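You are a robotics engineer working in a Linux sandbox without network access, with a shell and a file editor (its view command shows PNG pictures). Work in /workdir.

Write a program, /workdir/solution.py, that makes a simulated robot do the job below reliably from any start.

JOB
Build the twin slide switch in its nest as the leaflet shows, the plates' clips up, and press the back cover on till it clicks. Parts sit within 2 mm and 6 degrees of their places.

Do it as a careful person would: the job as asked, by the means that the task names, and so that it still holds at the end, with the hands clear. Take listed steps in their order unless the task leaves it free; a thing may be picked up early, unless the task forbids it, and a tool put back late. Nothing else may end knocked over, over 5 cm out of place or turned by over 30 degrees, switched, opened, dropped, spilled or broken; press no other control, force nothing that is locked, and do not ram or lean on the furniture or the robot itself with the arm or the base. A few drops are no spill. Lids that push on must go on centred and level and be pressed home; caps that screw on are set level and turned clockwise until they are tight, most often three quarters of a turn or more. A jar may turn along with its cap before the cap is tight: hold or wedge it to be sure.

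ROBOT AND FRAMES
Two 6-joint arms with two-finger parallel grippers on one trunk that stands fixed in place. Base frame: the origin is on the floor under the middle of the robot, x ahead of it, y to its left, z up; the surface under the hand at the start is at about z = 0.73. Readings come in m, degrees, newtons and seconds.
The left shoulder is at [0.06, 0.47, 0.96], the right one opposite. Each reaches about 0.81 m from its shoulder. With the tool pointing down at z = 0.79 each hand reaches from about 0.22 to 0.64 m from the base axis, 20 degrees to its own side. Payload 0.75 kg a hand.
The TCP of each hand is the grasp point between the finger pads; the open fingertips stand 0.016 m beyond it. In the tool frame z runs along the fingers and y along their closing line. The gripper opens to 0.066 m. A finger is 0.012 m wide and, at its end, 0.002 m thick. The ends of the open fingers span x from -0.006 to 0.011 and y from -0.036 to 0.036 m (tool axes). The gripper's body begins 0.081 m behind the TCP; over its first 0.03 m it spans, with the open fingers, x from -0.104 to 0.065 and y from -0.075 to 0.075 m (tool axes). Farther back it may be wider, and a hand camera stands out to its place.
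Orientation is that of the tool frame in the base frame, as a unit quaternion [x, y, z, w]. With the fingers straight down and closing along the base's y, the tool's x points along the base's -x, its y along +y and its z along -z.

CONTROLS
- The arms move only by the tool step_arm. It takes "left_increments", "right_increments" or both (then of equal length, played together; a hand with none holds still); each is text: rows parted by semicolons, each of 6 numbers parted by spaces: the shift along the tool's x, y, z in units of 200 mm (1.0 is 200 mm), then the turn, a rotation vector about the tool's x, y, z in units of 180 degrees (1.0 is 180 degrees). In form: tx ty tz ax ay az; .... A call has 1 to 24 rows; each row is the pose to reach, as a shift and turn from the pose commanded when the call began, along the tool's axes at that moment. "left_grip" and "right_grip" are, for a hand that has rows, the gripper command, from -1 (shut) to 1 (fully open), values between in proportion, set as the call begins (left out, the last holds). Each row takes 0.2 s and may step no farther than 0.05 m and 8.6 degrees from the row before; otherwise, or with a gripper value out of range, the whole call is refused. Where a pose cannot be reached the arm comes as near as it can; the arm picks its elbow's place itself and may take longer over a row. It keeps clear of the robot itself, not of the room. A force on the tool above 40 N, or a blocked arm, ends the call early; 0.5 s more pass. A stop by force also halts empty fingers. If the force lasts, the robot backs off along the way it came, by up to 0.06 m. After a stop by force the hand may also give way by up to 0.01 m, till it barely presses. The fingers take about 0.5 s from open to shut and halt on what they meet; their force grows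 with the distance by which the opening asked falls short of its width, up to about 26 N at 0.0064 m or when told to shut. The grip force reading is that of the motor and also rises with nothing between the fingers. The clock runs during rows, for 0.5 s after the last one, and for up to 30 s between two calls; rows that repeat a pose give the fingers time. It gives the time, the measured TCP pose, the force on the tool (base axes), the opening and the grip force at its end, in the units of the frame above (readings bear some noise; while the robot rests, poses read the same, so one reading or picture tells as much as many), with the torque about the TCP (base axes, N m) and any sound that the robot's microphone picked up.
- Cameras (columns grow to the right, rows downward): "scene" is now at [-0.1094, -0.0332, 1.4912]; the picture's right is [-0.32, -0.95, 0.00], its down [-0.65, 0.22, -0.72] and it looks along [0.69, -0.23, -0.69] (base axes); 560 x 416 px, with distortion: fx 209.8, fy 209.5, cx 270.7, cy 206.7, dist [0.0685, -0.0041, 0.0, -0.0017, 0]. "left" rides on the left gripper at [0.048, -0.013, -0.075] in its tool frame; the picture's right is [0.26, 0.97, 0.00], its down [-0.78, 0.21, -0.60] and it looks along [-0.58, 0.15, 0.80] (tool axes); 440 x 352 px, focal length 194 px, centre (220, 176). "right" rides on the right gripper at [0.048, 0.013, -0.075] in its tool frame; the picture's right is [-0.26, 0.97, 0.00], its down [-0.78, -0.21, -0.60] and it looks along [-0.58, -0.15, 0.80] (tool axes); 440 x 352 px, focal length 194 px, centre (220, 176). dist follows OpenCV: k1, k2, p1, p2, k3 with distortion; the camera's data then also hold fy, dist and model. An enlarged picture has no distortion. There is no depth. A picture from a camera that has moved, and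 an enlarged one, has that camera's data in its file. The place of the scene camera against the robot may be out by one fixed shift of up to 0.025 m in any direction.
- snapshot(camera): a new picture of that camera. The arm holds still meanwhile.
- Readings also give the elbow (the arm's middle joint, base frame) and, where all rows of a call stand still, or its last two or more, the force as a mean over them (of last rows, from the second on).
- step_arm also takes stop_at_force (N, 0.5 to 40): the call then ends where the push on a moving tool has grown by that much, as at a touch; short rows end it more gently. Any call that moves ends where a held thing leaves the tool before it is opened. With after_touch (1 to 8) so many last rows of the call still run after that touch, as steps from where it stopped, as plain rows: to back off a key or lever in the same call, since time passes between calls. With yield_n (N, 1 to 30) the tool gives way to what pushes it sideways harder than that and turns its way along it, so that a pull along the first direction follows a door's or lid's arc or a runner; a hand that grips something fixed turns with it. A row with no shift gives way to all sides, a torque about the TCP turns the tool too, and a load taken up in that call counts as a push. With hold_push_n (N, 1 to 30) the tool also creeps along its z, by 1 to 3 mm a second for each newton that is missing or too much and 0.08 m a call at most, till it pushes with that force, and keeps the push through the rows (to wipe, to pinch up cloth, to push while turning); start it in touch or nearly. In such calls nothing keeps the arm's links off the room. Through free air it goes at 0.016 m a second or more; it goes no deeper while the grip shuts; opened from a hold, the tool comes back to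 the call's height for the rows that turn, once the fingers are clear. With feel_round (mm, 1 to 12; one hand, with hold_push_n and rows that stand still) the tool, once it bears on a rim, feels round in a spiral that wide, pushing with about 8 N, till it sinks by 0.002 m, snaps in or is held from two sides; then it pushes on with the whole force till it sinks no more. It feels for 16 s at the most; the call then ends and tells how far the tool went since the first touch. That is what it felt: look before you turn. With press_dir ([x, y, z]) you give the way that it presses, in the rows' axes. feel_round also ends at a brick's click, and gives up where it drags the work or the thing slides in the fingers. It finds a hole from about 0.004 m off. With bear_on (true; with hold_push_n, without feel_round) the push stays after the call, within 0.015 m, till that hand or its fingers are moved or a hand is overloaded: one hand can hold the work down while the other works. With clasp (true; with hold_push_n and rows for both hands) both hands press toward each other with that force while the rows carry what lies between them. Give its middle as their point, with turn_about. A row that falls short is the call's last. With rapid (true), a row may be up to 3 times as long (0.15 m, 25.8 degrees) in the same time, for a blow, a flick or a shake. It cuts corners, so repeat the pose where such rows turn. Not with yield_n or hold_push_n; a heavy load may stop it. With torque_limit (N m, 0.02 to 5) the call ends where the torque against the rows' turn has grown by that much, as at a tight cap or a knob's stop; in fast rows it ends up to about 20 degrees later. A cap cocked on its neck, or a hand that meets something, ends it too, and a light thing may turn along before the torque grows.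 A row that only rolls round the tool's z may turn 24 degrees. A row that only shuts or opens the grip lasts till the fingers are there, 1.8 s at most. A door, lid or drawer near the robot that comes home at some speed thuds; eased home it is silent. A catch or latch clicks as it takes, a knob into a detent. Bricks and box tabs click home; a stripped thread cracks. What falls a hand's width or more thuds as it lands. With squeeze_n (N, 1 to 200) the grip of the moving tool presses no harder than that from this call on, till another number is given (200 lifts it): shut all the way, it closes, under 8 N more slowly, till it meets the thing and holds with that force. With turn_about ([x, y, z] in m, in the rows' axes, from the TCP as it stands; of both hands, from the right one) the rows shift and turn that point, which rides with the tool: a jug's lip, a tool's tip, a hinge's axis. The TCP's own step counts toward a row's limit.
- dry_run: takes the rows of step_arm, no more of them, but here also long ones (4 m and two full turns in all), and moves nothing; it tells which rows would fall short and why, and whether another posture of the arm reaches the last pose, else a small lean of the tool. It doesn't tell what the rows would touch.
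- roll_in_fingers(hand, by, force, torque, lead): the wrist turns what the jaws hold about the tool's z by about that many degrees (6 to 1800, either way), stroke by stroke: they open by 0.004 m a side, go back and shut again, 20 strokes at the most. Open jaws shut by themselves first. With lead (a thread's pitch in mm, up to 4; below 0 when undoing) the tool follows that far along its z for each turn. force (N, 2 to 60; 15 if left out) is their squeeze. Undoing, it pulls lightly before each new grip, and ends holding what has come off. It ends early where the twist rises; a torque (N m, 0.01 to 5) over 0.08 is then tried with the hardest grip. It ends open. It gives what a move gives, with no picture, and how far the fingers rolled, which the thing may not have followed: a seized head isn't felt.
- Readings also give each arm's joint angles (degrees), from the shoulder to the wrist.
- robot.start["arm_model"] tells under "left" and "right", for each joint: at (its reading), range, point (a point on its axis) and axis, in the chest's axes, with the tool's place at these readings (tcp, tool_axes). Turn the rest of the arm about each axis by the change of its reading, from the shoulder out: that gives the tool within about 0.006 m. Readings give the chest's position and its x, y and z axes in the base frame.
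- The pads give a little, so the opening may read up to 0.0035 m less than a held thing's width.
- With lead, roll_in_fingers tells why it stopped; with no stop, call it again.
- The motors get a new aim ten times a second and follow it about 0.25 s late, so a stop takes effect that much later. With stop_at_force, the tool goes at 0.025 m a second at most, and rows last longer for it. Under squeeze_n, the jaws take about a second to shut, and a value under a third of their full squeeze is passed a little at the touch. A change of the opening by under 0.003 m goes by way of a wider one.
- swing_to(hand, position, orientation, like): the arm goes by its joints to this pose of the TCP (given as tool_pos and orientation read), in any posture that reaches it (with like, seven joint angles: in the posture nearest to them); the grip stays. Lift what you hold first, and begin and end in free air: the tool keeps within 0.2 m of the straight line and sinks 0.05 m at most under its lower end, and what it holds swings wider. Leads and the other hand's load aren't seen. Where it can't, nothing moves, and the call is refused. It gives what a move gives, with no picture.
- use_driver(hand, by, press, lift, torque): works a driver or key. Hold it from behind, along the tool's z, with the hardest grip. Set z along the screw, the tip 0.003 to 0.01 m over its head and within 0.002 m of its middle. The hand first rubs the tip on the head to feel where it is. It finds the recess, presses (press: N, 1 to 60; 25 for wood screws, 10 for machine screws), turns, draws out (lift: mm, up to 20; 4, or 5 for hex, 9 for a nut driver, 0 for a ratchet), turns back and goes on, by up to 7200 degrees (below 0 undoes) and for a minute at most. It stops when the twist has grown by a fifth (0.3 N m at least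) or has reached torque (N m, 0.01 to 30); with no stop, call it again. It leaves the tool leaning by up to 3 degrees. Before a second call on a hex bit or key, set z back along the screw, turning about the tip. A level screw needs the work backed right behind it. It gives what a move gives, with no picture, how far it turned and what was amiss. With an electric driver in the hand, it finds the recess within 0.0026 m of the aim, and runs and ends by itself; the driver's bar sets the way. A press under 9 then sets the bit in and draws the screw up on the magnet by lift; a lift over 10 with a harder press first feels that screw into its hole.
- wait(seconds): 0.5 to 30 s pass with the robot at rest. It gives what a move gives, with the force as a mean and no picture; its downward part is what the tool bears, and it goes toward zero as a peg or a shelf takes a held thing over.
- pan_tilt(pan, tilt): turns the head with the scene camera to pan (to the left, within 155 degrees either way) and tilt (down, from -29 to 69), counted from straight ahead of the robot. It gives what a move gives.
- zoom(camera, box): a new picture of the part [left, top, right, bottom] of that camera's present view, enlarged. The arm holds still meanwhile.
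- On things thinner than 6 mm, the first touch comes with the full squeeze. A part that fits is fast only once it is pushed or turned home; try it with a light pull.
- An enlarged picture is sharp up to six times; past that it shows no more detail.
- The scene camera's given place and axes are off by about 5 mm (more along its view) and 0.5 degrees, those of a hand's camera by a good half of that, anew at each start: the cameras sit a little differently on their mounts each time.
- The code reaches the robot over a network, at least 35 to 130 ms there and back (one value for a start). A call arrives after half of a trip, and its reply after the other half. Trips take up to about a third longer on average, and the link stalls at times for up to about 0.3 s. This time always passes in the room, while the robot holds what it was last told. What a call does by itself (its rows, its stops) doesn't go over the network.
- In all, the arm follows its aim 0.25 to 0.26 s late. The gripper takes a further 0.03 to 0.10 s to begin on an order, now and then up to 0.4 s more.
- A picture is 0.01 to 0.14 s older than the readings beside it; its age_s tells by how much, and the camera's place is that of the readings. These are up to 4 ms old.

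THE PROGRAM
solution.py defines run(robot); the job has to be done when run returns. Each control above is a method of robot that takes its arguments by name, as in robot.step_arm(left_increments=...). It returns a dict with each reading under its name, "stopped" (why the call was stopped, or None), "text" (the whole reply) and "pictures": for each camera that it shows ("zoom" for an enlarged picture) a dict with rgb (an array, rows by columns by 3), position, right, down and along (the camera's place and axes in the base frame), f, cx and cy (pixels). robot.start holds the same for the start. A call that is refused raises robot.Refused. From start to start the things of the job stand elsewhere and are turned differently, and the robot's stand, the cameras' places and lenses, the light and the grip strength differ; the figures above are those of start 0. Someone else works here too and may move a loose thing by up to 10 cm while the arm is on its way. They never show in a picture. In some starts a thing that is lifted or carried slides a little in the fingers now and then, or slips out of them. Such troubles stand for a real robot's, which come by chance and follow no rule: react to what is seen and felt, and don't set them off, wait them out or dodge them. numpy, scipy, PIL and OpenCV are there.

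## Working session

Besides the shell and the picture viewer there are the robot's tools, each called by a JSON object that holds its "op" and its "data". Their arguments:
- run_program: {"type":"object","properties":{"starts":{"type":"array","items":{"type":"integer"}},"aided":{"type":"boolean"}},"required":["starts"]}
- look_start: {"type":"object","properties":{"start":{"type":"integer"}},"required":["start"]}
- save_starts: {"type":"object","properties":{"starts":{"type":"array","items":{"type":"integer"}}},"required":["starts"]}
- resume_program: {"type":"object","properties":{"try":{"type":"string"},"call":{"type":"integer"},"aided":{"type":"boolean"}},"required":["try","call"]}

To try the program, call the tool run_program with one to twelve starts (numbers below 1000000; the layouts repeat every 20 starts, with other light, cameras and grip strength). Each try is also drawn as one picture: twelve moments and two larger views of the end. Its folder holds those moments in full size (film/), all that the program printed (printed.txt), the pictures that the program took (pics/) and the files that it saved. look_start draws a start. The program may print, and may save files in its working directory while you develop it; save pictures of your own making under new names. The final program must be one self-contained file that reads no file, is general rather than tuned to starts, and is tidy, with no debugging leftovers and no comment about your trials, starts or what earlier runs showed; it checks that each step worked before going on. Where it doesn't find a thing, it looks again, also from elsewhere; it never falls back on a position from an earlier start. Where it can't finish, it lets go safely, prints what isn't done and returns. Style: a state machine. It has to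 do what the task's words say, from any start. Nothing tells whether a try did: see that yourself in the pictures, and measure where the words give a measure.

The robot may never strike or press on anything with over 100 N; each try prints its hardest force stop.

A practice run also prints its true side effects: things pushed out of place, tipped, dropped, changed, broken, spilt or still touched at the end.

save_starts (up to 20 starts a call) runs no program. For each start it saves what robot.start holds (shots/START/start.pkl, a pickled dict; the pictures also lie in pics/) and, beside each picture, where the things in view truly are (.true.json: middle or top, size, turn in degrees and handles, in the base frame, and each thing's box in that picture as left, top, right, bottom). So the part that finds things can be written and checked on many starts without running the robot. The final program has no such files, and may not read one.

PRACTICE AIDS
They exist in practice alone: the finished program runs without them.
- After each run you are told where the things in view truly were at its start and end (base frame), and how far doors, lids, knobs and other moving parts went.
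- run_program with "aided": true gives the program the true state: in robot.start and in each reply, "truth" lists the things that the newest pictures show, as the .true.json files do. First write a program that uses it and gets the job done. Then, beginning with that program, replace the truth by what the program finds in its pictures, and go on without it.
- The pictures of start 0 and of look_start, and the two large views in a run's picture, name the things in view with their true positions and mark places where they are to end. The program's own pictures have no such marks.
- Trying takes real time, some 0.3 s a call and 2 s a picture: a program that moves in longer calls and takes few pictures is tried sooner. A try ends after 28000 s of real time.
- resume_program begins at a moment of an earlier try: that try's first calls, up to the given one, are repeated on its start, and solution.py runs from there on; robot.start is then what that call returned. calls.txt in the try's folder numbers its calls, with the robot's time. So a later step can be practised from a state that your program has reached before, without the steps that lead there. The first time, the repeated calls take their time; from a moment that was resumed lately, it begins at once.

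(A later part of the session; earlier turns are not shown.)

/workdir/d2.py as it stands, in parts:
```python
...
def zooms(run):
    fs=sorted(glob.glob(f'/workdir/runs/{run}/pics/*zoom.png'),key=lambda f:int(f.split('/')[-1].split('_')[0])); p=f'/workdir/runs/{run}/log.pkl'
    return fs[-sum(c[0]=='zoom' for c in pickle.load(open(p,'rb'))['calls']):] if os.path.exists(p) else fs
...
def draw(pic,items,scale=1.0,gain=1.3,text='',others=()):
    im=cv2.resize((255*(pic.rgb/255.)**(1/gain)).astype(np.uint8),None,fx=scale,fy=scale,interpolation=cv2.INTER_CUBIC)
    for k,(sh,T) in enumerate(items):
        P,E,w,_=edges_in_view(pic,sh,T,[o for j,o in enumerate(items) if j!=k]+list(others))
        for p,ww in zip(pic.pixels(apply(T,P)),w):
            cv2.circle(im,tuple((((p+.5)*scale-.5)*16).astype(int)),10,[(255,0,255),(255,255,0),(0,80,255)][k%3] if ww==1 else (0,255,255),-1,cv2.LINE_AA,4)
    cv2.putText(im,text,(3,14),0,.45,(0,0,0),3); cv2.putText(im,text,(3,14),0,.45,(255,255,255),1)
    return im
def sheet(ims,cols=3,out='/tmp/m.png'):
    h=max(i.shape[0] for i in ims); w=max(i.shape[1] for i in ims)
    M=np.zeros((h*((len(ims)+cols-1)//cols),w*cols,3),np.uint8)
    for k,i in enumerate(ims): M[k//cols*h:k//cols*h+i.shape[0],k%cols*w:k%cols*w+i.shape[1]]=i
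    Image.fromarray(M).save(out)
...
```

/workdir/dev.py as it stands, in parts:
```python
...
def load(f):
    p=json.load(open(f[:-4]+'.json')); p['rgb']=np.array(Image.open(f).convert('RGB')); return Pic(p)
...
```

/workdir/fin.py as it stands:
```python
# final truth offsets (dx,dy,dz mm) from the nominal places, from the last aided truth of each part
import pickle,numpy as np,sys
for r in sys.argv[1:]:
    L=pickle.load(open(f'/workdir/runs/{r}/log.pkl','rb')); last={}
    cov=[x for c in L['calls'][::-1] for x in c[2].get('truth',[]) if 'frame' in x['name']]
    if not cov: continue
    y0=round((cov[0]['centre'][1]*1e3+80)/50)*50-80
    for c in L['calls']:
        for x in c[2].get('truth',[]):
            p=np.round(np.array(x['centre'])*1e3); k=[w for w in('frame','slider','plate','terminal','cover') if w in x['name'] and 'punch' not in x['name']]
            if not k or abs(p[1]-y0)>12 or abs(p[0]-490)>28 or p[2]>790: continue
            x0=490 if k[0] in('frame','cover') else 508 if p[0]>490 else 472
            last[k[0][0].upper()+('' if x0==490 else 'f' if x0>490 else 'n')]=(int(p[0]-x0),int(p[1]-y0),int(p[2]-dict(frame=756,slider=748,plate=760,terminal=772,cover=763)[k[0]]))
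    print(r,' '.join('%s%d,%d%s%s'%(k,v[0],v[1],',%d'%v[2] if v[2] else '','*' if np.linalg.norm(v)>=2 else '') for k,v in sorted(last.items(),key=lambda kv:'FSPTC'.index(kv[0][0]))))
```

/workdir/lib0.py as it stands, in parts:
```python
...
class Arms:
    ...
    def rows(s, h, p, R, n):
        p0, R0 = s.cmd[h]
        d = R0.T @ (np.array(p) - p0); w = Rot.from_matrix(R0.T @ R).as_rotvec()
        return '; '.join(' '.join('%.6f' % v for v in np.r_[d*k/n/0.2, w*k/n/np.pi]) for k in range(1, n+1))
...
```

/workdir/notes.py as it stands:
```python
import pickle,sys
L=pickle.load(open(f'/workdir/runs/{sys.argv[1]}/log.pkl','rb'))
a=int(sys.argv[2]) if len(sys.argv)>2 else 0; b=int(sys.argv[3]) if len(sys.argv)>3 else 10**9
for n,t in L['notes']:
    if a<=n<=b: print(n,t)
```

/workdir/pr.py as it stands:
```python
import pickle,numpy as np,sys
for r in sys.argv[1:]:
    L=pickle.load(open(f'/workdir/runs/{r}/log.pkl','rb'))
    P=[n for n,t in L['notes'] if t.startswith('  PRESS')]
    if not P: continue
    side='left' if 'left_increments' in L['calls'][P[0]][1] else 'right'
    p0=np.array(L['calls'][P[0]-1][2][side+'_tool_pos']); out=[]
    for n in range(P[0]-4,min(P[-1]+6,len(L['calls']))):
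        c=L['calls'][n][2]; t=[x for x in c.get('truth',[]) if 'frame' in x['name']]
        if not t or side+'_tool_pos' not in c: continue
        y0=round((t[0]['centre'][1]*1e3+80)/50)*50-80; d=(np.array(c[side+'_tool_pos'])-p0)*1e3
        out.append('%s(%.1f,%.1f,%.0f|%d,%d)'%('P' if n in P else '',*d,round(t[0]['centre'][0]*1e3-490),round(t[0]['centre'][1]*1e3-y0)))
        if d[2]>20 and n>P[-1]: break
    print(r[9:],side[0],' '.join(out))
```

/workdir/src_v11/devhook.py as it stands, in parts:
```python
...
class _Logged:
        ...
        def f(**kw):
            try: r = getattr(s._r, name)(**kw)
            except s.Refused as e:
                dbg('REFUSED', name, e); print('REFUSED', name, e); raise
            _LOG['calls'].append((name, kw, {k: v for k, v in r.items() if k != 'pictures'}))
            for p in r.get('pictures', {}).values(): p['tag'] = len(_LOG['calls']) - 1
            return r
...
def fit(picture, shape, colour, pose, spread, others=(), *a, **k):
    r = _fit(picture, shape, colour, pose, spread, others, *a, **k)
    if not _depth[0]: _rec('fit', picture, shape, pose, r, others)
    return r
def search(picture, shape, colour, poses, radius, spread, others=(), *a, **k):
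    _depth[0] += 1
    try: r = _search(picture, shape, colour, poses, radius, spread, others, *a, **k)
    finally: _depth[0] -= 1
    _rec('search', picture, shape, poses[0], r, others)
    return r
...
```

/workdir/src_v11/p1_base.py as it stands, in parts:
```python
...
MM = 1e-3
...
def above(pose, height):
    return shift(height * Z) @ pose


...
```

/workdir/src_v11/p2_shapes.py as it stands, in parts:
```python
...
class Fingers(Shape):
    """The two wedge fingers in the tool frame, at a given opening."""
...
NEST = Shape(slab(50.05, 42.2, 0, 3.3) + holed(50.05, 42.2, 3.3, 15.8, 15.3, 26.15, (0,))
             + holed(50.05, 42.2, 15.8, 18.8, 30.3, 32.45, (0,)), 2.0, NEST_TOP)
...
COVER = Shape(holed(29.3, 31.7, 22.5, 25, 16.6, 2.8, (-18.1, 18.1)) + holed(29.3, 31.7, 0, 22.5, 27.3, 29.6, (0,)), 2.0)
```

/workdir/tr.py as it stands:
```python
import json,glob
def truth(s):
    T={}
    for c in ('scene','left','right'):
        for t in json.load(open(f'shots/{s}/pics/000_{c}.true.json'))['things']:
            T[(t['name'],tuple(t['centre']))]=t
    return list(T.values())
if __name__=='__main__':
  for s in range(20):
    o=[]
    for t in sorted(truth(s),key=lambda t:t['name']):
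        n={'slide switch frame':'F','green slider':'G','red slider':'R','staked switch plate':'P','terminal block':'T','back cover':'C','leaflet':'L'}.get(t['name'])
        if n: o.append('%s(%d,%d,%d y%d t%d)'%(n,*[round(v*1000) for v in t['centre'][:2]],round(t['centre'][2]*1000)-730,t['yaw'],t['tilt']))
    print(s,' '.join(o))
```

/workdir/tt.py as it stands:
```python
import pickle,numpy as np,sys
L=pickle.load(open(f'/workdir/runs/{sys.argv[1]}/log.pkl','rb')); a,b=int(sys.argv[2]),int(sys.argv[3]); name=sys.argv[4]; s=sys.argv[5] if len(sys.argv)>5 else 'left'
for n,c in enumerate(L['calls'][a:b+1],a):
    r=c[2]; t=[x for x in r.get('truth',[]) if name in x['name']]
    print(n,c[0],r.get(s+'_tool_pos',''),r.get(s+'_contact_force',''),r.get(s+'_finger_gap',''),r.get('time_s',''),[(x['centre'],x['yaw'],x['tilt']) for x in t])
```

{"op": "run_program", "data": {"starts": [84002,85104,86211,87317,88403,89508,90610,91714,92801,93905,94012,95119], "aided": true}}

```text
start 84002: the program ran to its end; ended at 781 s after 420 calls; force stops 0; side effects: none; picture: runs/038_start84002/film.png
truly, at the start (base frame, m): slide switch frame middle [0.31, -0.069, 0.74], turned 56.0 degrees; green slider middle [0.596, 0.107, 0.742], turned -168.0 degrees; red slider middle [0.436, 0.152, 0.742], turned -10.0 degrees; staked switch plate middle [0.483, -0.118, 0.742], turned -101.0 degrees; terminal block middle [0.414, 0.083, 0.739], turned 94.0 degrees; staked switch plate middle [0.518, -0.118, 0.746], turned -92.0 degrees; terminal block middle [0.594, -0.1, 0.739], turned -172.0 degrees; back cover middle [0.546, -0.371, 0.742], turned 16.0 degrees; nest insert middle [0.465, -0.395, 0.737], turned -94.0 degrees
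truly, at the end (base frame, m): slide switch frame middle [0.49, 0.02, 0.756], turned 90.0 degrees; green slider middle [0.472, 0.02, 0.748], turned 90.0 degrees; red slider middle [0.508, 0.02, 0.748], turned -90.0 degrees; terminal block middle [0.508, 0.02, 0.772], turned 90.0 degrees; terminal block middle [0.472, 0.02, 0.772], turned -90.0 degrees; back cover middle [0.49, 0.02, 0.763], turned 90.0 degrees; die spring middle [0.46, -0.695, 0.752], turned -90.0 degrees; nest insert middle [0.465, -0.395, 0.737], turned -94.0 degrees; die spring middle [0.46, -0.76, 0.752], turned -90.0 degrees
The switch is built and its cover has clicked home.

start 85104: the program ran to its end; ended at 667 s after 360 calls; force stops 0; side effects: none; picture: runs/038_start85104/film.png
truly, at the start (base frame, m): slide switch frame middle [0.384, -0.095, 0.74], turned 30.0 degrees; green slider middle [0.415, 0.011, 0.742], turned -104.0 degrees; red slider middle [0.554, -0.111, 0.742], turned 22.0 degrees; staked switch plate middle [0.471, -0.205, 0.746], turned -90.0 degrees; terminal block middle [0.618, -0.194, 0.739], turned -88.0 degrees; staked switch plate middle [0.519, -0.205, 0.746], turned -90.0 degrees; terminal block middle [0.379, -0.21, 0.739], turned -109.0 degrees; back cover middle [0.484, -0.356, 0.742], turned -154.0 degrees; nest insert middle [0.465, -0.495, 0.737], turned -94.0 degrees; guide pillar middle [0.65, -0.44, 0.78], turned -90.0 degrees; guide pillar middle [0.65, -0.48, 0.78], turned -90.0 degrees
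truly, at the end (base frame, m): slide switch frame middle [0.49, -0.08, 0.756], turned -90.0 degrees; green slider middle [0.472, -0.08, 0.748], turned -90.0 degrees; staked switch plate middle [0.472, -0.08, 0.76], turned -90.0 degrees; terminal block middle [0.473, -0.08, 0.772], turned -90.0 degrees; terminal block middle [0.508, -0.079, 0.772], turned -90.0 degrees; back cover middle [0.49, -0.08, 0.763], turned 90.0 degrees; nest insert middle [0.465, -0.495, 0.737], turned -94.0 degrees; die spring middle [0.46, -0.795, 0.752], turned -90.0 degrees
The switch is built and its cover has clicked home.

start 86211: the program ran to its end; ended at 715 s after 392 calls; force stops 0; side effects: none; picture: runs/038_start86211/film.png
truly, at the start (base frame, m): slide switch frame middle [0.605, 0.277, 0.74], turned 93.0 degrees; green slider middle [0.466, 0.36, 0.742], turned 162.0 degrees; red slider middle [0.423, 0.305, 0.742], turned -78.0 degrees; staked switch plate middle [0.483, 0.083, 0.743], turned -99.0 degrees; terminal block middle [0.542, -0.146, 0.739], turned -124.0 degrees; staked switch plate middle [0.519, 0.095, 0.746], turned -90.0 degrees; terminal block middle [0.576, 0.13, 0.739], turned -85.0 degrees; back cover middle [0.386, 0.135, 0.742], turned 35.0 degrees; nest insert middle [0.465, -0.195, 0.737], turned -94.0 degrees; leaflet middle [0.772, 0.304, 0.863], turned -87.0 degrees; guide pillar middle [0.65, -0.14, 0.78], turned -90.0 degrees
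truly, at the end (base frame, m): slide switch frame middle [0.49, 0.219, 0.756], turned -90.0 degrees; green slider middle [0.472, 0.219, 0.748], turned 90.0 degrees; red slider middle [0.508, 0.22, 0.748], turned -90.0 degrees; staked switch plate middle [0.472, 0.22, 0.76], turned -90.0 degrees; terminal block middle [0.473, 0.219, 0.772], turned -90.0 degrees; terminal block middle [0.508, 0.219, 0.772], turned -90.0 degrees; back cover middle [0.49, 0.219, 0.763], turned 90.0 degrees; die spring middle [0.46, -0.56, 0.752], turned -90.0 degrees; die spring middle [0.46, -0.495, 0.752], turned -90.0 degrees; punch plate middle [0.56, -0.535, 0.743], turned -87.0 degrees
The switch is built and its cover has clicked home.

start 87317: the program ran to its end; ended at 762 s after 406 calls; force stops 0; side effects: none; picture: runs/038_start87317/film.png
truly, at the start (base frame, m): slide switch frame middle [0.394, 0.32, 0.74], turned -167.0 degrees; green slider middle [0.583, 0.335, 0.742], turned 167.0 degrees; red slider middle [0.408, 0.057, 0.742], turned -94.0 degrees; staked switch plate middle [0.487, -0.119, 0.738], turned -92.0 degrees; terminal block middle [0.601, 0.103, 0.739], turned 147.0 degrees; staked switch plate middle [0.519, -0.105, 0.746], turned -90.0 degrees; terminal block middle [0.517, -0.209, 0.739], turned 144.0 degrees; back cover middle [0.408, -0.283, 0.742], turned -157.0 degrees; nest insert middle [0.465, -0.395, 0.737], turned -94.0 degrees
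truly, at the end (base frame, m): slide switch frame middle [0.491, 0.02, 0.756], turned -90.0 degrees; green slider middle [0.472, 0.019, 0.748], turned -90.0 degrees; red slider middle [0.509, 0.019, 0.748], turned -90.0 degrees; terminal block middle [0.473, 0.02, 0.772], turned 90.0 degrees; terminal block middle [0.509, 0.019, 0.772], turned -90.0 degrees; back cover middle [0.491, 0.02, 0.763], turned -90.0 degrees; die spring middle [0.46, -0.695, 0.752], turned -90.0 degrees; die spring middle [0.46, -0.76, 0.752], turned -90.0 degrees; nest insert middle [0.465, -0.395, 0.737], turned -94.0 degrees
The switch is built and its cover has clicked home.

start 88403: the program ran to its end; ended at 645 s after 371 calls; force stops 0; side effects: none; picture: runs/038_start88403/film.png
truly, at the start (base frame, m): slide switch frame middle [0.59, 0.296, 0.74], turned -119.0 degrees; green slider middle [0.505, 0.08, 0.742], turned -33.0 degrees; red slider middle [0.588, 0.145, 0.742], turned 111.0 degrees; staked switch plate middle [0.47, -0.148, 0.746], turned -83.0 degrees; terminal block middle [0.504, -0.312, 0.739], turned -156.0 degrees; staked switch plate middle [0.519, -0.162, 0.746], turned -88.0 degrees; terminal block middle [0.402, -0.091, 0.739], turned -66.0 degrees; back cover middle [0.304, -0.165, 0.742], turned 137.0 degrees
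truly, at the end (base frame, m): slide switch frame middle [0.491, -0.03, 0.756], turned 90.0 degrees; green slider middle [0.472, -0.03, 0.748], turned -90.0 degrees; red slider middle [0.509, -0.03, 0.748], turned 90.0 degrees; staked switch plate middle [0.473, -0.03, 0.76], turned -90.0 degrees; terminal block middle [0.473, -0.03, 0.772], turned 90.0 degrees; staked switch plate middle [0.509, -0.029, 0.76], turned -90.0 degrees; terminal block middle [0.508, -0.029, 0.772], turned -90.0 degrees; back cover middle [0.491, -0.03, 0.763], turned 90.0 degrees; nest insert middle [0.465, -0.445, 0.737], turned -94.0 degrees; die spring middle [0.46, -0.745, 0.752], turned -90.0 degrees; die spring middle [0.46, -0.81, 0.752], turned -90.0 degrees
The switch is built and its cover has clicked home.

start 89508: the program ran to its end; ended at 850 s after 441 calls; force stops 0; side effects: none; picture: runs/038_start89508/film.png
truly, at the start (base frame, m): slide switch frame middle [0.323, -0.017, 0.74], turned 106.0 degrees; green slider middle [0.611, 0.421, 0.742], turned 148.0 degrees; red slider middle [0.476, 0.267, 0.742], turned -11.0 degrees; staked switch plate middle [0.471, -0.005, 0.746], turned -90.0 degrees; terminal block middle [0.395, 0.11, 0.739], turned -141.0 degrees; staked switch plate middle [0.515, -0.004, 0.746], turned -79.0 degrees; terminal block middle [0.57, 0.165, 0.739], turned 132.0 degrees; back cover middle [0.502, -0.136, 0.742], turned 128.0 degrees; leaflet middle [0.755, 0.146, 0.863], turned -78.0 degrees; nest insert middle [0.465, -0.295, 0.737], turned -94.0 degrees
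truly, at the end (base frame, m): slide switch frame middle [0.491, 0.119, 0.756], turned 90.0 degrees; green slider middle [0.472, 0.119, 0.748], turned -90.0 degrees; red slider middle [0.509, 0.119, 0.748], turned 90.0 degrees; terminal block middle [0.509, 0.12, 0.772], turned -90.0 degrees; terminal block middle [0.473, 0.12, 0.772], turned 90.0 degrees; back cover middle [0.491, 0.119, 0.763], turned -90.0 degrees; die spring middle [0.46, -0.595, 0.752], turned -90.0 degrees; die spring middle [0.46, -0.66, 0.752], turned -90.0 degrees
the switch plate does not sit right yet
the switch plate does not sit right yet
The switch is built and its cover has clicked home.

start 90610: the program ran to its end; ended at 665 s after 372 calls; force stops 0; side effects: none; picture: runs/038_start90610/film.png
truly, at the start (base frame, m): slide switch frame middle [0.356, 0.07, 0.74], turned 65.0 degrees; green slider middle [0.395, 0.251, 0.742], turned -99.0 degrees; red slider middle [0.465, 0.116, 0.742], turned -77.0 degrees; staked switch plate middle [0.471, -0.105, 0.746], turned -90.0 degrees; terminal block middle [0.619, -0.131, 0.739], turned 12.0 degrees; staked switch plate middle [0.519, -0.105, 0.746], turned -90.0 degrees; terminal block middle [0.341, -0.098, 0.739], turned -150.0 degrees; back cover middle [0.56, -0.28, 0.742], turned -71.0 degrees; nest insert middle [0.465, -0.395, 0.737], turned -94.0 degrees; guide pillar middle [0.65, -0.34, 0.78], turned -90.0 degrees
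truly, at the end (base frame, m): slide switch frame middle [0.49, 0.02, 0.756], turned 90.0 degrees; green slider middle [0.471, 0.02, 0.748], turned -90.0 degrees; red slider middle [0.508, 0.019, 0.748], turned -90.0 degrees; staked switch plate middle [0.508, 0.02, 0.76], turned -90.0 degrees; terminal block middle [0.508, 0.02, 0.772], turned 90.0 degrees; terminal block middle [0.471, 0.02, 0.772], turned 90.0 degrees; back cover middle [0.49, 0.02, 0.763], turned -90.0 degrees; die spring middle [0.46, -0.695, 0.752], turned -90.0 degrees; nest insert middle [0.465, -0.395, 0.737], turned -94.0 degrees; die spring middle [0.46, -0.76, 0.752], turned -90.0 degrees
The switch is built and its cover has clicked home.

start 91714: the program ran to its end; ended at 737 s after 375 calls; force stops 0; side effects: none; picture: runs/038_start91714/film.png
truly, at the start (base frame, m): slide switch frame middle [0.571, 0.126, 0.74], turned 164.0 degrees; green slider middle [0.548, 0.382, 0.742], turned 85.0 degrees; red slider middle [0.354, 0.179, 0.742], turned 119.0 degrees; staked switch plate middle [0.471, -0.105, 0.746], turned -90.0 degrees; terminal block middle [0.585, -0.23, 0.739], turned 151.0 degrees; staked switch plate middle [0.519, -0.105, 0.746], turned -90.0 degrees; terminal block middle [0.402, 0.054, 0.739], turned -35.0 degrees; back cover middle [0.351, -0.231, 0.742], turned -23.0 degrees; nest insert middle [0.465, -0.395, 0.737], turned -94.0 degrees; guide pillar middle [0.65, -0.34, 0.78], turned -90.0 degrees
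truly, at the end (base frame, m): slide switch frame middle [0.49, 0.02, 0.756], turned -90.0 degrees; red slider middle [0.508, 0.019, 0.748], turned -90.0 degrees; terminal block middle [0.472, 0.021, 0.772], turned -90.0 degrees; terminal block middle [0.507, 0.02, 0.772], turned -90.0 degrees; back cover middle [0.49, 0.02, 0.763], turned -90.0 degrees; die spring middle [0.46, -0.695, 0.752], turned -90.0 degrees; nest insert middle [0.465, -0.395, 0.737], turned -94.0 degrees; die spring middle [0.46, -0.76, 0.752], turned -90.0 degrees
The switch is built and its cover has clicked home.

start 92801: the program ran to its end; ended at 797 s after 447 calls; force stops 0; side effects: none; picture: runs/038_start92801/film.png
truly, at the start (base frame, m): slide switch frame middle [0.346, 0.13, 0.74], turned 150.0 degrees; green slider middle [0.552, 0.124, 0.742], turned 116.0 degrees; red slider middle [0.563, 0.062, 0.742], turned 144.0 degrees; staked switch plate middle [0.471, -0.005, 0.746], turned -90.0 degrees; terminal block middle [0.407, -0.139, 0.739], turned 132.0 degrees; staked switch plate middle [0.509, -0.01, 0.743], turned -91.0 degrees; terminal block middle [0.401, 0.051, 0.739], turned -10.0 degrees; back cover middle [0.527, -0.148, 0.742], turned -122.0 degrees; nest insert middle [0.465, -0.295, 0.737], turned -94.0 degrees; leaflet middle [0.711, 0.147, 0.863], turned -96.0 degrees; guide pillar middle [0.65, -0.24, 0.78], turned -90.0 degrees; guide pillar middle [0.65, -0.28, 0.78], turned -90.0 degrees
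truly, at the end (base frame, m): slide switch frame middle [0.491, 0.119, 0.756], turned 90.0 degrees; green slider middle [0.472, 0.118, 0.748], turned 90.0 degrees; staked switch plate middle [0.509, 0.118, 0.76], turned -90.0 degrees; terminal block middle [0.473, 0.119, 0.772], turned 90.0 degrees; staked switch plate middle [0.473, 0.118, 0.76], turned -90.0 degrees; terminal block middle [0.509, 0.12, 0.772], turned -90.0 degrees; back cover middle [0.491, 0.119, 0.763], turned 90.0 degrees; die spring middle [0.46, -0.595, 0.752], turned -90.0 degrees; die spring middle [0.46, -0.66, 0.752], turned -90.0 degrees
The switch is built and its cover has clicked home.

start 93905: the program ran to its end; ended at 913 s after 524 calls; force stops 0; side effects: none; picture: runs/038_start93905/film.png
truly, at the start (base frame, m): slide switch frame middle [0.257, 0.137, 0.74], turned -173.0 degrees; green slider middle [0.459, 0.322, 0.742], turned 149.0 degrees; red slider middle [0.557, -0.015, 0.742], turned -12.0 degrees; staked switch plate middle [0.472, -0.111, 0.746], turned -86.0 degrees; terminal block middle [0.351, 0.013, 0.739], turned -102.0 degrees; staked switch plate middle [0.519, -0.105, 0.746], turned -90.0 degrees; terminal block middle [0.326, -0.114, 0.739], turned -81.0 degrees; back cover middle [0.542, -0.221, 0.742], turned 134.0 degrees; nest insert middle [0.465, -0.395, 0.737], turned -94.0 degrees
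truly, at the end (base frame, m): slide switch frame middle [0.49, 0.02, 0.756], turned -90.0 degrees; green slider middle [0.471, 0.021, 0.748], turned -90.0 degrees; terminal block middle [0.508, 0.021, 0.772], turned -90.0 degrees; terminal block middle [0.472, 0.021, 0.772], turned -90.0 degrees; back cover middle [0.49, 0.02, 0.763], turned -90.0 degrees; die spring middle [0.46, -0.695, 0.752], turned -90.0 degrees; nest insert middle [0.465, -0.395, 0.737], turned -94.0 degrees; die spring middle [0.46, -0.76, 0.752], turned -90.0 degrees
The switch is built and its cover has clicked home.

start 94012: the program ran to its end; ended at 767 s after 432 calls; force stops 0; side effects: none; picture: runs/038_start94012/film.png
truly, at the start (base frame, m): slide switch frame middle [0.378, 0.023, 0.74], turned 101.0 degrees; green slider middle [0.477, 0.228, 0.742], turned -149.0 degrees; red slider middle [0.464, -0.145, 0.742], turned 58.0 degrees; staked switch plate middle [0.471, -0.205, 0.746], turned -90.0 degrees; terminal block middle [0.474, -0.349, 0.739], turned 18.0 degrees; staked switch plate middle [0.503, -0.201, 0.738], turned -89.0 degrees; terminal block middle [0.405, -0.293, 0.739], turned 35.0 degrees; back cover middle [0.294, -0.349, 0.742], turned -66.0 degrees; nest insert middle [0.465, -0.495, 0.737], turned -94.0 degrees; guide pillar middle [0.65, -0.44, 0.78], turned -90.0 degrees; guide pillar middle [0.65, -0.48, 0.78], turned -90.0 degrees; staking punch middle [0.65, -0.52, 0.758], turned -90.0 degrees; staking punch middle [0.65, -0.56, 0.758], turned -90.0 degrees
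truly, at the end (base frame, m): slide switch frame middle [0.491, -0.079, 0.756], turned 90.0 degrees; terminal block middle [0.473, -0.079, 0.772], turned -90.0 degrees; terminal block middle [0.508, -0.079, 0.772], turned -90.0 degrees; back cover middle [0.491, -0.079, 0.763], turned -90.0 degrees; nest insert middle [0.465, -0.495, 0.737], turned -94.0 degrees; die spring middle [0.46, -0.795, 0.752], turned -90.0 degrees
the switch plate does not sit right yet
The switch is built and its cover has clicked home.

start 95119: the program ran to its end; ended at 810 s after 478 calls; force stops 0; side effects: none; picture: runs/038_start95119/film.png
truly, at the start (base frame, m): slide switch frame middle [0.413, 0.018, 0.74], turned -120.0 degrees; green slider middle [0.376, 0.172, 0.742], turned 109.0 degrees; red slider middle [0.501, 0.059, 0.742], turned -158.0 degrees; staked switch plate middle [0.487, -0.211, 0.738], turned -92.0 degrees; terminal block middle [0.401, -0.219, 0.739], turned 86.0 degrees; staked switch plate middle [0.52, -0.22, 0.746], turned -91.0 degrees; terminal block middle [0.582, -0.129, 0.739], turned -63.0 degrees; back cover middle [0.512, -0.376, 0.742], turned 87.0 degrees; nest insert middle [0.465, -0.495, 0.737], turned -94.0 degrees; guide pillar middle [0.65, -0.44, 0.78], turned -90.0 degrees; guide pillar middle [0.65, -0.48, 0.78], turned -90.0 degrees
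truly, at the end (base frame, m): slide switch frame middle [0.491, -0.08, 0.756], turned 90.0 degrees; green slider middle [0.472, -0.08, 0.748], turned 90.0 degrees; red slider middle [0.508, -0.08, 0.748], turned -90.0 degrees; staked switch plate middle [0.472, -0.08, 0.76], turned -90.0 degrees; terminal block middle [0.508, -0.08, 0.772], turned 90.0 degrees; staked switch plate middle [0.508, -0.08, 0.76], turned -90.0 degrees; terminal block middle [0.473, -0.08, 0.772], turned -90.0 degrees; back cover middle [0.491, -0.08, 0.763], turned 90.0 degrees; nest insert middle [0.465, -0.495, 0.737], turned -94.0 degrees; die spring middle [0.46, -0.795, 0.752], turned -90.0 degrees
the green slider does not sit right yet
The switch is built and its cover has clicked home.
```

```bash
cd /workdir && R=$(ls runs | grep ^038) && python3 fin.py $R && python3 pr.py $R | awk '{printf "%s %s ",$1,$2; for(i=NF-6;i<=NF;i++) printf "%s ",$i; print ""}'; for r in $R; do python3 notes.py $r | grep -E "TROUBLE|HEARD|HIGH|STOPPED|REFUSED" | grep -v snap | sed "s/^/$r /" | cut -c1-170; done; for r in 038_start92801 038_start89508 038_start94012; do python3 notes.py $r | grep -E "SEATED switch|lips" | cut -c1-140; echo; done
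```

```text
038_start84002 F0,0 Sf0,0 Sn0,0 Pf0,0 Pn0,-1 Tf0,0 Tn0,0 C0,0
038_start85104 F0,0 Sf1,0 Sn0,0 Pf0,0 Pn0,0 Tf0,1 Tn1,0 C0,0
038_start86211 F0,-1 Sf0,0 Sn0,-1 Pf0,0 Pn0,0 Tf0,-1 Tn1,-1 C0,-1
038_start87317 F1,0 Sf1,-1 Sn0,-1 Pf1,-1 Pn1,-1 Tf1,-1 Tn1,0 C1,0
038_start88403 F1,0 Sf1,0 Sn0,0 Pf1,1 Pn1,0 Tf0,1 Tn1,0 C1,0
038_start89508 F1,-1 Sf1,-1 Sn0,-1 Pf1,-1 Pn1,-1 Tf1,0 Tn1,0 C1,-1
038_start90610 F0,0 Sf0,-1 Sn-1,0 Pf0,0 Pn-1,0 Tf0,0 Tn-1,0 C0,0
038_start91714 F0,0 Sf0,-1 Sn-1,0 Pf0,-1 Pn0,0 Tf-1,0 Tn0,1 C0,0
038_start92801 F1,-1 Sf1,-2* Sn0,-2* Pf1,-2* Pn1,-2* Tf1,0 Tn1,-1 C1,-1
038_start93905 F0,0 Sf0,0 Sn-1,1 Pf0,0 Pn0,1 Tf0,1 Tn0,1 C0,0
038_start94012 F1,1 Sf1,1 Sn1,1 Pf0,1 Pn1,1 Tf0,1 Tn1,1 C1,1
038_start95119 F1,0 Sf0,0 Sn0,0 Pf0,0 Pn0,0 Tf0,0 Tn1,0 C1,0
84002 l P(0.0,0.0,-0|1,-1) P(-0.2,0.1,-0|1,-1) (0.4,0.2,2|1,-1) (0.0,-0.5,-0|1,-1) P(-0.6,0.3,-0|0,0) (-0.5,0.3,0|0,0) (-1.4,1.1,43|0,0) 
85104 r P(0.2,0.0,-0|1,0) P(0.2,-0.1,-0|1,0) (1.0,1.0,2|1,0) (1.9,-1.6,-0|0,1) P(1.7,-1.6,-0|0,1) (1.7,-1.4,-0|0,1) (2.5,-0.7,44|0,0) 
86211 l P(-0.1,0.2,-0|1,0) P(0.0,0.2,-0|1,0) (0.6,-0.3,2|1,0) (-0.8,0.9,0|0,-1) P(-0.8,0.9,0|0,-1) (-0.8,0.9,0|0,-1) (-0.3,0.6,45|0,-1) 
87317 l P(-0.1,0.0,-0|1,-1) P(-0.4,-0.2,-0|1,-1) (-0.7,-1.6,4|1,-1) (0.3,-0.8,-0|1,0) P(-0.6,-0.1,-0|1,0) (-0.5,-0.1,0|1,0) (-1.1,-0.1,44|1,0) 
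88403 r P(0.0,-0.2,-0|1,0) P(0.1,-0.3,-0|1,0) (1.6,-1.3,3|1,0) (-1.4,1.4,0|1,0) P(-1.3,1.4,-0|1,0) (-1.3,1.5,0|1,0) (-0.6,3.0,43|1,0) 
89508 l P(0.0,0.1,-0|1,0) P(0.0,0.2,-0|1,0) (0.9,0.6,3|1,0) (-0.7,1.6,0|1,-1) P(-0.7,1.5,-0|1,-1) (-0.9,1.6,0|1,-1) (-0.8,3.0,42|1,-1) 
90610 l P(0.0,0.1,-0|0,-1) P(0.1,0.2,-0|0,-1) (0.7,-1.2,3|0,-1) (0.7,-0.9,-0|1,-1) P(-0.1,-0.3,-0|0,0) (-0.1,-0.5,-0|0,0) (1.1,-2.0,48|0,0) 
91714 l P(-0.1,0.4,-0|0,-1) P(-0.1,0.5,-0|0,0) (0.8,-0.4,4|0,0) (0.6,-0.2,-0|1,-1) P(0.1,0.6,-0|0,0) (0.1,0.4,-0|0,0) (-0.1,0.4,46|0,0) 
92801 l P(0.0,0.2,-0|0,0) P(0.1,0.3,-0|0,0) (1.1,-0.2,5|0,0) (-0.7,0.6,-0|1,-1) P(-0.9,0.7,0|1,-1) (-1.1,0.7,0|1,-1) (-1.7,0.5,47|1,-1) 
93905 l P(0.0,0.0,-0|1,-1) P(-0.2,0.1,-0|0,-1) (-0.1,-0.7,3|0,0) (0.8,-1.4,0|0,0) P(0.2,-0.3,0|0,0) (0.5,-0.6,0|0,0) (0.3,0.0,43|0,0) 
94012 r P(0.2,-0.1,-0|1,1) P(0.2,-0.2,-0|1,1) (-0.2,-0.8,2|1,1) (0.6,-2.7,0|1,1) P(0.6,-2.6,0|1,1) (0.5,-2.6,0|1,1) (0.6,-2.6,45|1,1) 
95119 r P(0.1,-0.1,-0|1,0) P(-0.1,-0.1,-0|0,0) (1.2,0.4,4|0,0) (-2.0,1.4,-0|1,0) P(-1.9,1.3,-0|1,0) (-1.9,1.3,0|1,0) (-2.1,0.9,45|1,0) 
038_start89508 211   HIGH [ 1.79 -1.46  2.92 -0.1  -0.36  0.  ]
038_start89508 239   HIGH [ 1.14 -1.7   3.08 -0.35 -0.43  0.14]
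222   SEATED switch plate q 0.78 [ 0.19 -0.69  0.12  0.01  0.01 -0.02]
222     lips [0.78 1.07]
291   SEATED switch plate q 0.85 [ 0.03 -0.23  0.08  0.    0.01 -0.69]
291     lips [0.37 0.51]

181   SEATED switch plate q 0.87 [ 0.7   0.58  1.94  0.37 -3.85 -0.6 ]
181     lips [1.16 0.65]
202   SEATED switch plate q 0.82 [ 0.45 -0.46  2.13  0.32 -4.16 -0.35]
202     lips [1.27 0.41]
230   SEATED switch plate q 0.76 [-0.27  0.13 -0.01  0.    0.   -0.21]
230     lips [0.91 1.09]
277   SEATED switch plate q 0.84 [ 0.51  0.14  0.02 -0.    0.    0.58]
277     lips [0.59 0.51]

208   SEATED switch plate q 0.72 [-0.85 -0.55  0.04 -0.   -0.01  0.06]
208     lips [0.88 1.04]
226   SEATED switch plate q 0.83 [-0.37 -0.73  0.06 -0.01 -0.01 -0.24]
226     lips [1.07 0.76]
289   SEATED switch plate q 0.82 [ 0.02 -0.77  0.04 -0.01 -0.04 -0.23]
289     lips [0.48 0.35]
```

```bash
cd /workdir && cat drift.py; cat > a_.py <<'E'
import pickle,numpy as np,sys,re
for r in sys.argv[1:]:
    L=pickle.load(open(f'/workdir/runs/{r}/log.pkl','rb')); last={}
    cov=[x for c in L['calls'][::-1] for x in c[2].get('truth',[]) if 'frame' in x['name']]
    y0=round((cov[0]['centre'][1]*1e3+80)/50)*50-80
    st={n:t.split()[0] for n,t in L['notes'] if re.match(r'^[A-Z_]+ t=',t)}; s=''; old=None
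    for n,c in enumerate(L['calls']):
        for x in c[2].get('truth',[]):
            p=np.round(np.array(x['centre'])*1e3); k=[w for w in('frame','slider','plate') if w in x['name'] and 'punch' not in x['name']]
            if not k or abs(p[1]-y0)>12 or abs(p[0]-490)>28 or p[2]>761: continue
            x0=490 if k[0] in('frame','cover') else 508 if p[0]>490 else 472
            last[k[0][0].upper()+('' if x0==490 else 'f' if x0>490 else 'n')]=(int(p[0]-x0),int(p[1]-y0))
        if last!=old and 'Pn' in last: print(n,s,c[0],' '.join('%s%d,%d'%(k,*v) for k,v in last.items()))
        old=dict(last); s=st.get(n,s)
E
python3 a_.py 038_start92801
```

```text
# per plate: felt offset, picture offset, truth y over time, circles of its terminal
import pickle,numpy as np,sys,re
for r in sys.argv[1:]:
    L=pickle.load(open(f'/workdir/runs/{r}/log.pkl','rb'))
    cov=[x for c in L['calls'][::-1] for x in c[2].get('truth',[]) if 'frame' in x['name']]
    if not cov: continue
    y0=round((cov[0]['centre'][1]*1e3+80)/50)*50-80
    ev=[]
    last={}
    for i,c in enumerate(L['calls']):
        for x in c[2].get('truth',[]):
            p=np.round(np.array(x['centre'])*1e3); k=[w for w in('frame','plate') if w in x['name'] and 'punch' not in x['name']]
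            if not k or abs(p[1]-y0)>12 or abs(p[0]-490)>28 or p[2]>762: continue
            key='F' if k[0]=='frame' else 'Pf' if p[0]>490 else 'Pn'
            v=int(p[1]-y0)
            if last.get(key)!=v: ev.append((i+0.1,'%s=%d'%(key,v))); last[key]=v
    for i,t in L['notes']:
        if t.startswith('  SEATED'):
            m=re.search(r'\[\s*(\S+)',t); ev.append((i+0.2,'|%s(%.1f)|'%(t.split()[1][:3]+t.split()[2][:2],float(m.group(1)))))
        if 'FELT round' in t: ev.append((i,'o'))
        if 'CENTRE off' in t: ev.append((i,'c'+t.split()[2]))
        if 'CENTRE wide' in t: ev.append((i,'w'+t.split()[2]))
        if t.startswith('PRESS'): ev.append((i,'PRESS'))
    s=' '.join(e for i,e in sorted(ev,key=lambda e:e[0]))
    s=s[s.find('|gresl'):]
    print(r[4:],re.sub(r'(o )+',lambda m:'o%d '%(len(m.group(0))//2),s))
279 INSERT swing_to F-1,0 Sf-1,-1 Sn-1,-1 Pf-1,-1 Pn0,-2
280 INSERT swing_to F0,0 Sf0,-2 Sn0,-2 Pf0,-1 Pn0,-2
282 ENGAGE step_arm F1,0 Sf0,-1 Sn0,2 Pf0,-1 Pn0,2
283 ENGAGE step_arm F0,0 Sf0,-1 Sn0,1 Pf0,-1 Pn0,1
286 CENTRE step_arm F0,0 Sf0,-1 Sn0,0 Pf0,-1 Pn0,0
287 CENTRE step_arm F0,0 Sf-1,-1 Sn-1,-1 Pf-1,-1 Pn0,0
288 RELEASE step_arm F-1,0 Sf-1,-1 Sn-1,-1 Pf-1,-1 Pn-1,-1
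354 RELEASE swing_to F-1,0 Sf-1,-1 Sn-1,-1 Pf-1,-1 Pn0,-1
417 INSERT swing_to F0,0 Sf-1,-1 Sn-1,-1 Pf-1,-1 Pn0,-1
419 INSERT swing_to F0,0 Sf-1,-1 Sn-1,0 Pf-1,-1 Pn0,-1
420 INSERT swing_to F-1,0 Sf-1,-1 Sn-1,0 Pf-1,-1 Pn0,-1
421 INSERT swing_to F-1,1 Sf-1,-1 Sn-1,0 Pf-1,0 Pn0,0
422 INSERT swing_to F-1,0 Sf-1,-1 Sn-1,0 Pf-1,-1 Pn0,-1
436 PRESS swing_to F0,0 Sf0,-1 Sn-1,-1 Pf-1,-1 Pn0,-1
437 PRESS swing_to F0,0 Sf0,-2 Sn0,-1 Pf0,-1 Pn1,-1
441 PRESS step_arm F0,0 Sf0,-1 Sn0,-1 Pf0,-1 Pn1,-1
442 PRESS step_arm F1,-1 Sf1,-2 Sn0,-2 Pf1,-2 Pn1,-2
```

```bash
cd /workdir && cat > b_.py <<'E'
import pickle,numpy as np,sys,re,glob,collections
cnt=collections.Counter(); cl=collections.Counter(); rows=[]
for r in sorted(glob.glob('runs/03[5-8]_*')):
    L=pickle.load(open(r+'/log.pkl','rb'))
    P=[n for n,t in L['notes'] if t.startswith('PRESS t')]
    if not P: continue
    F=[x for c in L['calls'][:P[0]+4][::-1] for x in c[2].get('truth',[]) if 'frame' in x['name']][0]
    y0=round((F['centre'][1]*1e3+80)/50)*50-80; f=(round(F['centre'][0]*1e3-490),round(F['centre'][1]*1e3-y0)); cnt[f]+=1
    snap=[n for n,t in L['notes'] if 'snap' in t]; p=[n for n,t in L['notes'] if t.startswith('  PRESS ')]
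    lo=[n for n,t in L['notes'] if 'lower_to miss' in t][-1]
    cl['seat' if snap[-1]<P[0] else 'touch' if snap[-1]<p[0] else 'press%d'%(snap[-1]-p[0])]+=1
    side=L['calls'][lo][1]['hand']; z=[L['calls'][n][2][side+'_tool_pos'][2] for n in (lo,p[0]-1)]
    miss=[t for n,t in L['notes'] if 'lower_to miss' in t][-1]; m=float(re.search(r'\[([^\]]*)\]',miss).group(1).split()[2])
    Rm=L['calls'][lo][2][side+'_orientation']; lean=np.degrees(np.arccos(-(1-2*(Rm[0]**2+Rm[1]**2))))
    S=[t for n,t in L['notes'] if 'SEATED back' in t][-1]; s=[float(v) for v in re.search(r'\[([^\]]*)\]',S).group(1).split()]
    rows.append((4+m+(z[1]-z[0])*1e3,lean,p[0]-1-lo,s[2]))
print(cnt,cl); print(np.round(np.percentile(rows,[0,10,50,90,100],axis=0),1))
E
python3 b_.py
```

```text
Counter({(0, 0): 25, (0, -1): 12, (-1, 0): 4, (1, -1): 3, (-1, 1): 1, (1, 0): 1}) Counter({'touch': 40, 'seat': 5, 'press0': 1})
[[-6.8  3.5  4.  -0.5]
 [-1.5  4.2  4.  -0.2]
 [-0.5  6.6  4.   0. ]
 [ 0.4 17.3  4.   0.1]
 [ 1.1 18.9  6.   1.9]]
```

```bash
cd /workdir && cat > b_.py <<'E'
from d2 import *
import re
rows=[]
for r in sorted(glob.glob('runs/03[5-8]_*')):
    L=pickle.load(open(r+'/log.pkl','rb')); run=r[5:]
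    P=[n for n,t in L['notes'] if t.startswith('PRESS t')]
    if not P: continue
    Zs=dict(zip([n for n,c in enumerate(L['calls']) if c[0]=='zoom'],zooms(run)))
    tag=max(Zs); fs=[f for f in L['fits'] if f['tag']==tag and f['shape']=='NEST']
    nest=fs[-1]; pic=load(Zs[tag]); pic.pose=nest['cam']
    sh=lambda n: Fingers(n[1]) if isinstance(n,tuple) else globals()[n]
    others=[(sh(n),T) for n,T in nest['others'] if isinstance(n,tuple)]+[(NEST,nest['pose'])]
    c=fit(pic,COVER,'pale',above(nest['pose'],20.5*MM),(1,1,float(sys.argv[1]),0.05,0.05,0.8),others,1.5)
    T=[x for c_ in L['calls'][:tag+1][::-1] for x in c_[2].get('truth',[]) if 'cover' in x['name']][0]
    y0=round((T['centre'][1]*1e3+80)/50)*50-80; t=(round(T['centre'][0]*1e3-490),round(T['centre'][1]*1e3-y0),round(T['centre'][2]*1e3-763))
    rows.append(np.r_[t,(c.pose-nest['pose'])[:3,3]/MM,c.quality])
rows=np.array(rows)
for k in range(3):
    for v in np.unique(rows[:,k]): print('xyz'[k],v,np.round(np.sort(rows[rows[:,k]==v,3+k]),1))
print(np.percentile(rows[:,6],[0,10,50]))
E
export OMP_NUM_THREADS=1; python3 b_.py 1.0
```

```text
x -1.0 [-0.9 -0.8 -0.7 -0.7 -0.4]
x 0.0 [-0.6 -0.6 -0.5 -0.5 -0.5 -0.5 -0.4 -0.4 -0.4 -0.4 -0.4 -0.4 -0.3 -0.3 -0.3 -0.2 -0.1 -0.1 -0.   0.   0.   0.   0.1  0.1  0.1  0.1  0.2  0.2  0.3  0.3  0.4  0.6  0.8]
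x 1.0 [0.2 0.2 0.5 0.5 0.5 0.5 0.6 0.6]
y -1.0 [-0.8 -0.8 -0.7 -0.7 -0.6 -0.6 -0.6 -0.6 -0.6 -0.5 -0.5 -0.4 -0.4 -0.2 -0.1]
y 0.0 [-0.9 -0.6 -0.3 -0.2 -0.2 -0.1 -0.1 -0.1 -0.1 -0.1 -0.  -0.  -0.  -0.   0.   0.1  0.2  0.2  0.2  0.3  0.3  0.3  0.3  0.4  0.5  0.6  0.6  0.7  0.7]
y 1.0 [0.4 0.6]
z 0.0 [20.3 20.4 20.4 20.4 20.5]
z 1.0 [20.8 21.  21.1 21.1 21.1 21.1 21.1 21.1 21.1 21.1 21.1 21.1 21.2 21.2 21.2 21.2 21.3 21.3 21.3 21.3 21.3 21.3 21.3 21.3 21.4 21.4 21.4 21.4 21.4 21.4 21.4 21.4 21.4 21.5 21.5 21.5 21.6 21.6 21.7
 21.8]
z 2.0 [20.6]
[0.43 0.71 0.8 ]
```

```bash
cd /workdir && for r in $(ls runs | grep -E "^03[5-8]_"); do n=$(python3 notes.py $r | sed -n '/PRESS t/,$p' | grep -c "sink miss"); if [ $n -gt 5 ]; then echo $r $n; python3 notes.py $r | sed -n '/SEATED back/,$p' | grep -E "SEATED|sink|lower_to|PRESS|HEARD" | cut -c1-120; fi; done 2>/dev/null | head -40
```

```text
036_start62000 6
431   SEATED back cover q 0.69 [-0.14  0.04 -0.27 -0.12 -0.03 -0.36]
431 PRESS t=790
441   lower_to miss [-0.42  0.35  0.64  0.    0.04 -0.06] q [-46.  54.  54.   1.  58. 144.] travel [-0.25  3.12 -2.2   0
442   sink miss [ 0.08 -0.46 -0.07  0.07 -0.21  0.04]
443   sink miss [ 0.19  0.02 -0.16 -0.03 -0.2  -0.08]
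444   sink miss [ 0.73 -1.12 -0.05 -0.    0.04 -0.08]
445   sink miss [ 0.77 -1.17  2.56 -0.04 -0.3  -0.07]
446   sink miss [ 1.02 -1.53  4.37 -0.28 -0.51 -0.18]
447   sink miss [ 1.09 -1.61  7.29 -0.5  -0.48 -0.2 ]
448   PRESS 4 [ 0.01  0.18 -0.28 -0.05 -0.11 -0.02] [10.42, -10.48, 11.39]
449   PRESS 8 [ 0.    0.19 -0.28 -0.06 -0.13 -0.03] [10.25, -10.88, 15.93]
450   PRESS 12 [ 0.    0.38 -0.27 -0.11 -0.17 -0.03] [7.94, -8.87, 19.96]
451   PRESS stirred
```

```bash
cd /workdir && python3 tt.py 036_start62000 438 453 cover | cut -c1-170; python3 notes.py 036_start62000 431 441 | cut -c1-150; python3 multi.py 036_62000@$(python3 -c "
import pickle;L=pickle.load(open('runs/036_start62000/log.pkl','rb'));print(max(n for n,c in enumerate(L['calls']) if c[0]=='zoom'))")
```

```text
438 zoom     [([0.49, 0.02, 0.763], 90.0, 0)]
439 step_arm [0.4863, 0.0333, 0.8234] [-10.1, 11.9, -2.6] 0.0 811.5 [([0.49, 0.02, 0.763], 90.0, 0)]
440 swing_to [0.4866, 0.0326, 0.8231] [17.2, -18.8, -2.4] 0.0 812.3 [([0.49, 0.02, 0.763], 90.0, 0)]
441 swing_to [0.4866, 0.0326, 0.8016] [-12.4, 14.4, 2.1] 0.0 813.2 [([0.49, 0.02, 0.763], 90.0, 0)]
442 swing_to [0.4871, 0.0318, 0.7979] [-15.1, 17.0, 1.7] 0.0 814.0 [([0.49, 0.02, 0.763], 90.0, 0)]
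443 swing_to [0.4872, 0.0323, 0.7948] [-15.0, 16.5, 1.7] 0.0 814.8 [([0.49, 0.02, 0.763], 90.0, 0)]
444 swing_to [0.4877, 0.0312, 0.7919] [-15.4, 17.0, 0.8] 0.0 815.5 [([0.49, 0.02, 0.763], 90.0, 0)]
445 swing_to [0.4877, 0.0312, 0.7915] [-6.4, 6.9, 2.6] 0.0 816.3 [([0.49, 0.02, 0.763], 90.0, 0)]
446 swing_to [0.4879, 0.0309, 0.7903] [-16.3, 17.4, 4.1] 0.0 817.1 [([0.491, 0.02, 0.763], 90.0, 0)]
447 swing_to [0.4879, 0.0309, 0.7902] [-14.8, 15.1, 6.2] 0.0 817.9 [([0.491, 0.02, 0.763], 90.0, 0)]
448 step_arm [0.4879, 0.0311, 0.7899] [13.4, -14.7, 11.5] 0.0 819.0 [([0.491, 0.02, 0.763], 90.0, 0)]
449 step_arm [0.4879, 0.0311, 0.7899] [11.3, -11.1, 15.8] 0.0 820.2 [([0.491, 0.02, 0.763], 90.0, 0)]
450 step_arm [0.4879, 0.0313, 0.7899] [10.7, -12.1, 20.8] 0.0 821.4 [([0.491, 0.02, 0.763], 90.0, 0)]
451 step_arm [0.4873, 0.032, 0.7899] [9.9, -10.4, 12.6] 0.0 826.8 [([0.491, 0.019, 0.763], 90.0, 0)]
452 swing_to [0.4872, 0.0319, 0.79] [4.6, -4.8, 1.4] 0.0 827.5 [([0.491, 0.019, 0.763], 90.0, 0)]
453 step_arm [0.4868, 0.0319, 0.8358] [12.9, -13.4, 0.3] 0.0 830.1 [([0.491, 0.019, 0.763], 90.0, 0)]
431   fixture nest q 0.64 seen 0.52 far 0.64 [-0.01  0.   -0.1 ] spread [1.04 1.03 1.04 0.38 0.37 0.44]
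431   learn left [-0.62  0.12  0.41 -0.06  0.04 -0.03] chi 1 sd [0.73 0.72 0.7  1.18 0.67 0.45]
431     bias [-1.2   0.46 -0.23  1.   -1.19 -2.6 ] [ 7.01 -2.   -0.41]
431   frame q 0.11 [-0.   -0.27 15.8   0.    0.   -0.06]
431     near 0.69 far 0.88 apart 0.25 [ 0.26 -0.   -0.89  0.65  0.2   0.17]
431   SEATED back cover q 0.69 [-0.14  0.04 -0.27 -0.12 -0.03 -0.36]
431 PRESS t=790
435   fixture nest q 0.27 seen 0.51 far 0.55 [-0.25  6.4   2.86] spread [1.06 1.05 1.04 0.37 0.36 0.44]
435   learn left [-2.62 -5.64 -3.43  0.08 -0.45  0.1 ] chi 48 sd [0.72 0.71 1.4  2.22 1.24 0.47]
438   fixture nest q 0.29 seen 0.52 far 0.58 [-0.2   6.36  2.83] spread [1.56 1.53 1.59 0.49 0.45 0.5 ]
438   learn left [-2.84 -5.79 -3.5  -0.01 -0.36  0.05] chi 25 sd [0.72 0.71 1.19 1.85 1.32 0.45]
438     bias [-1.41  0.94 -0.77  0.93 -1.01 -2.62] [ 5.79 -3.93 -0.68]
441   lower_to miss [-0.42  0.35  0.64  0.    0.04 -0.06] q [-46.  54.  54.   1.  58. 144.] travel [-0.25  3.12 -2.2   0.89  0.71 -0.6 ]
```

View /tmp/m.png

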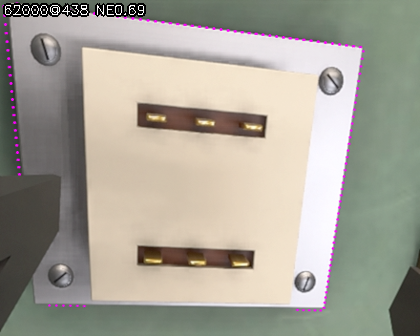

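```bash
cd /workdir && cat > a_.py <<'E'
from d2 import *
run='036_start62000'; L=pickle.load(open(f'runs/{run}/log.pkl','rb')); Zs=dict(zip([n for n,c in enumerate(L['calls']) if c[0]=='zoom'],zooms(run)))
sh=lambda n: Fingers(n[1]) if isinstance(n,tuple) else globals()[n]
ims=[]
for tag in (431,435):
    fs=[f for f in L['fits'] if f['tag']==tag and f['shape']=='NEST']; pic=load(Zs[tag])
    for f in (fs[-2:-1] if tag==431 else [max(fs[:-1],key=lambda f:f['q']),fs[-1]]):
        pic.pose=f['cam']; print(tag,f['kind'],f['q'],f['pose'][:3,3]/MM,pic.eye/MM)
        ims.append(draw(pic,[(NEST,f['pose']),(COVER,above(f['pose'],21*MM))],1.1,1.0,'%d %.2f'%(tag,f['q']),[(sh(n),T) for n,T in f['others'] if isinstance(n,tuple)]))
sheet(ims,3)
E
python3 a_.py
```

```text
431 search 0.6353288514438621 [493.19  12.42 729.59] [426.44   5.75 891.39]
435 search 0.5456319046982367 [495.39  18.04 733.43] [520.62  30.49 912.19]
435 search 0.27073230972391177 [495.64  11.64 730.58] [520.62  30.49 912.19]
```

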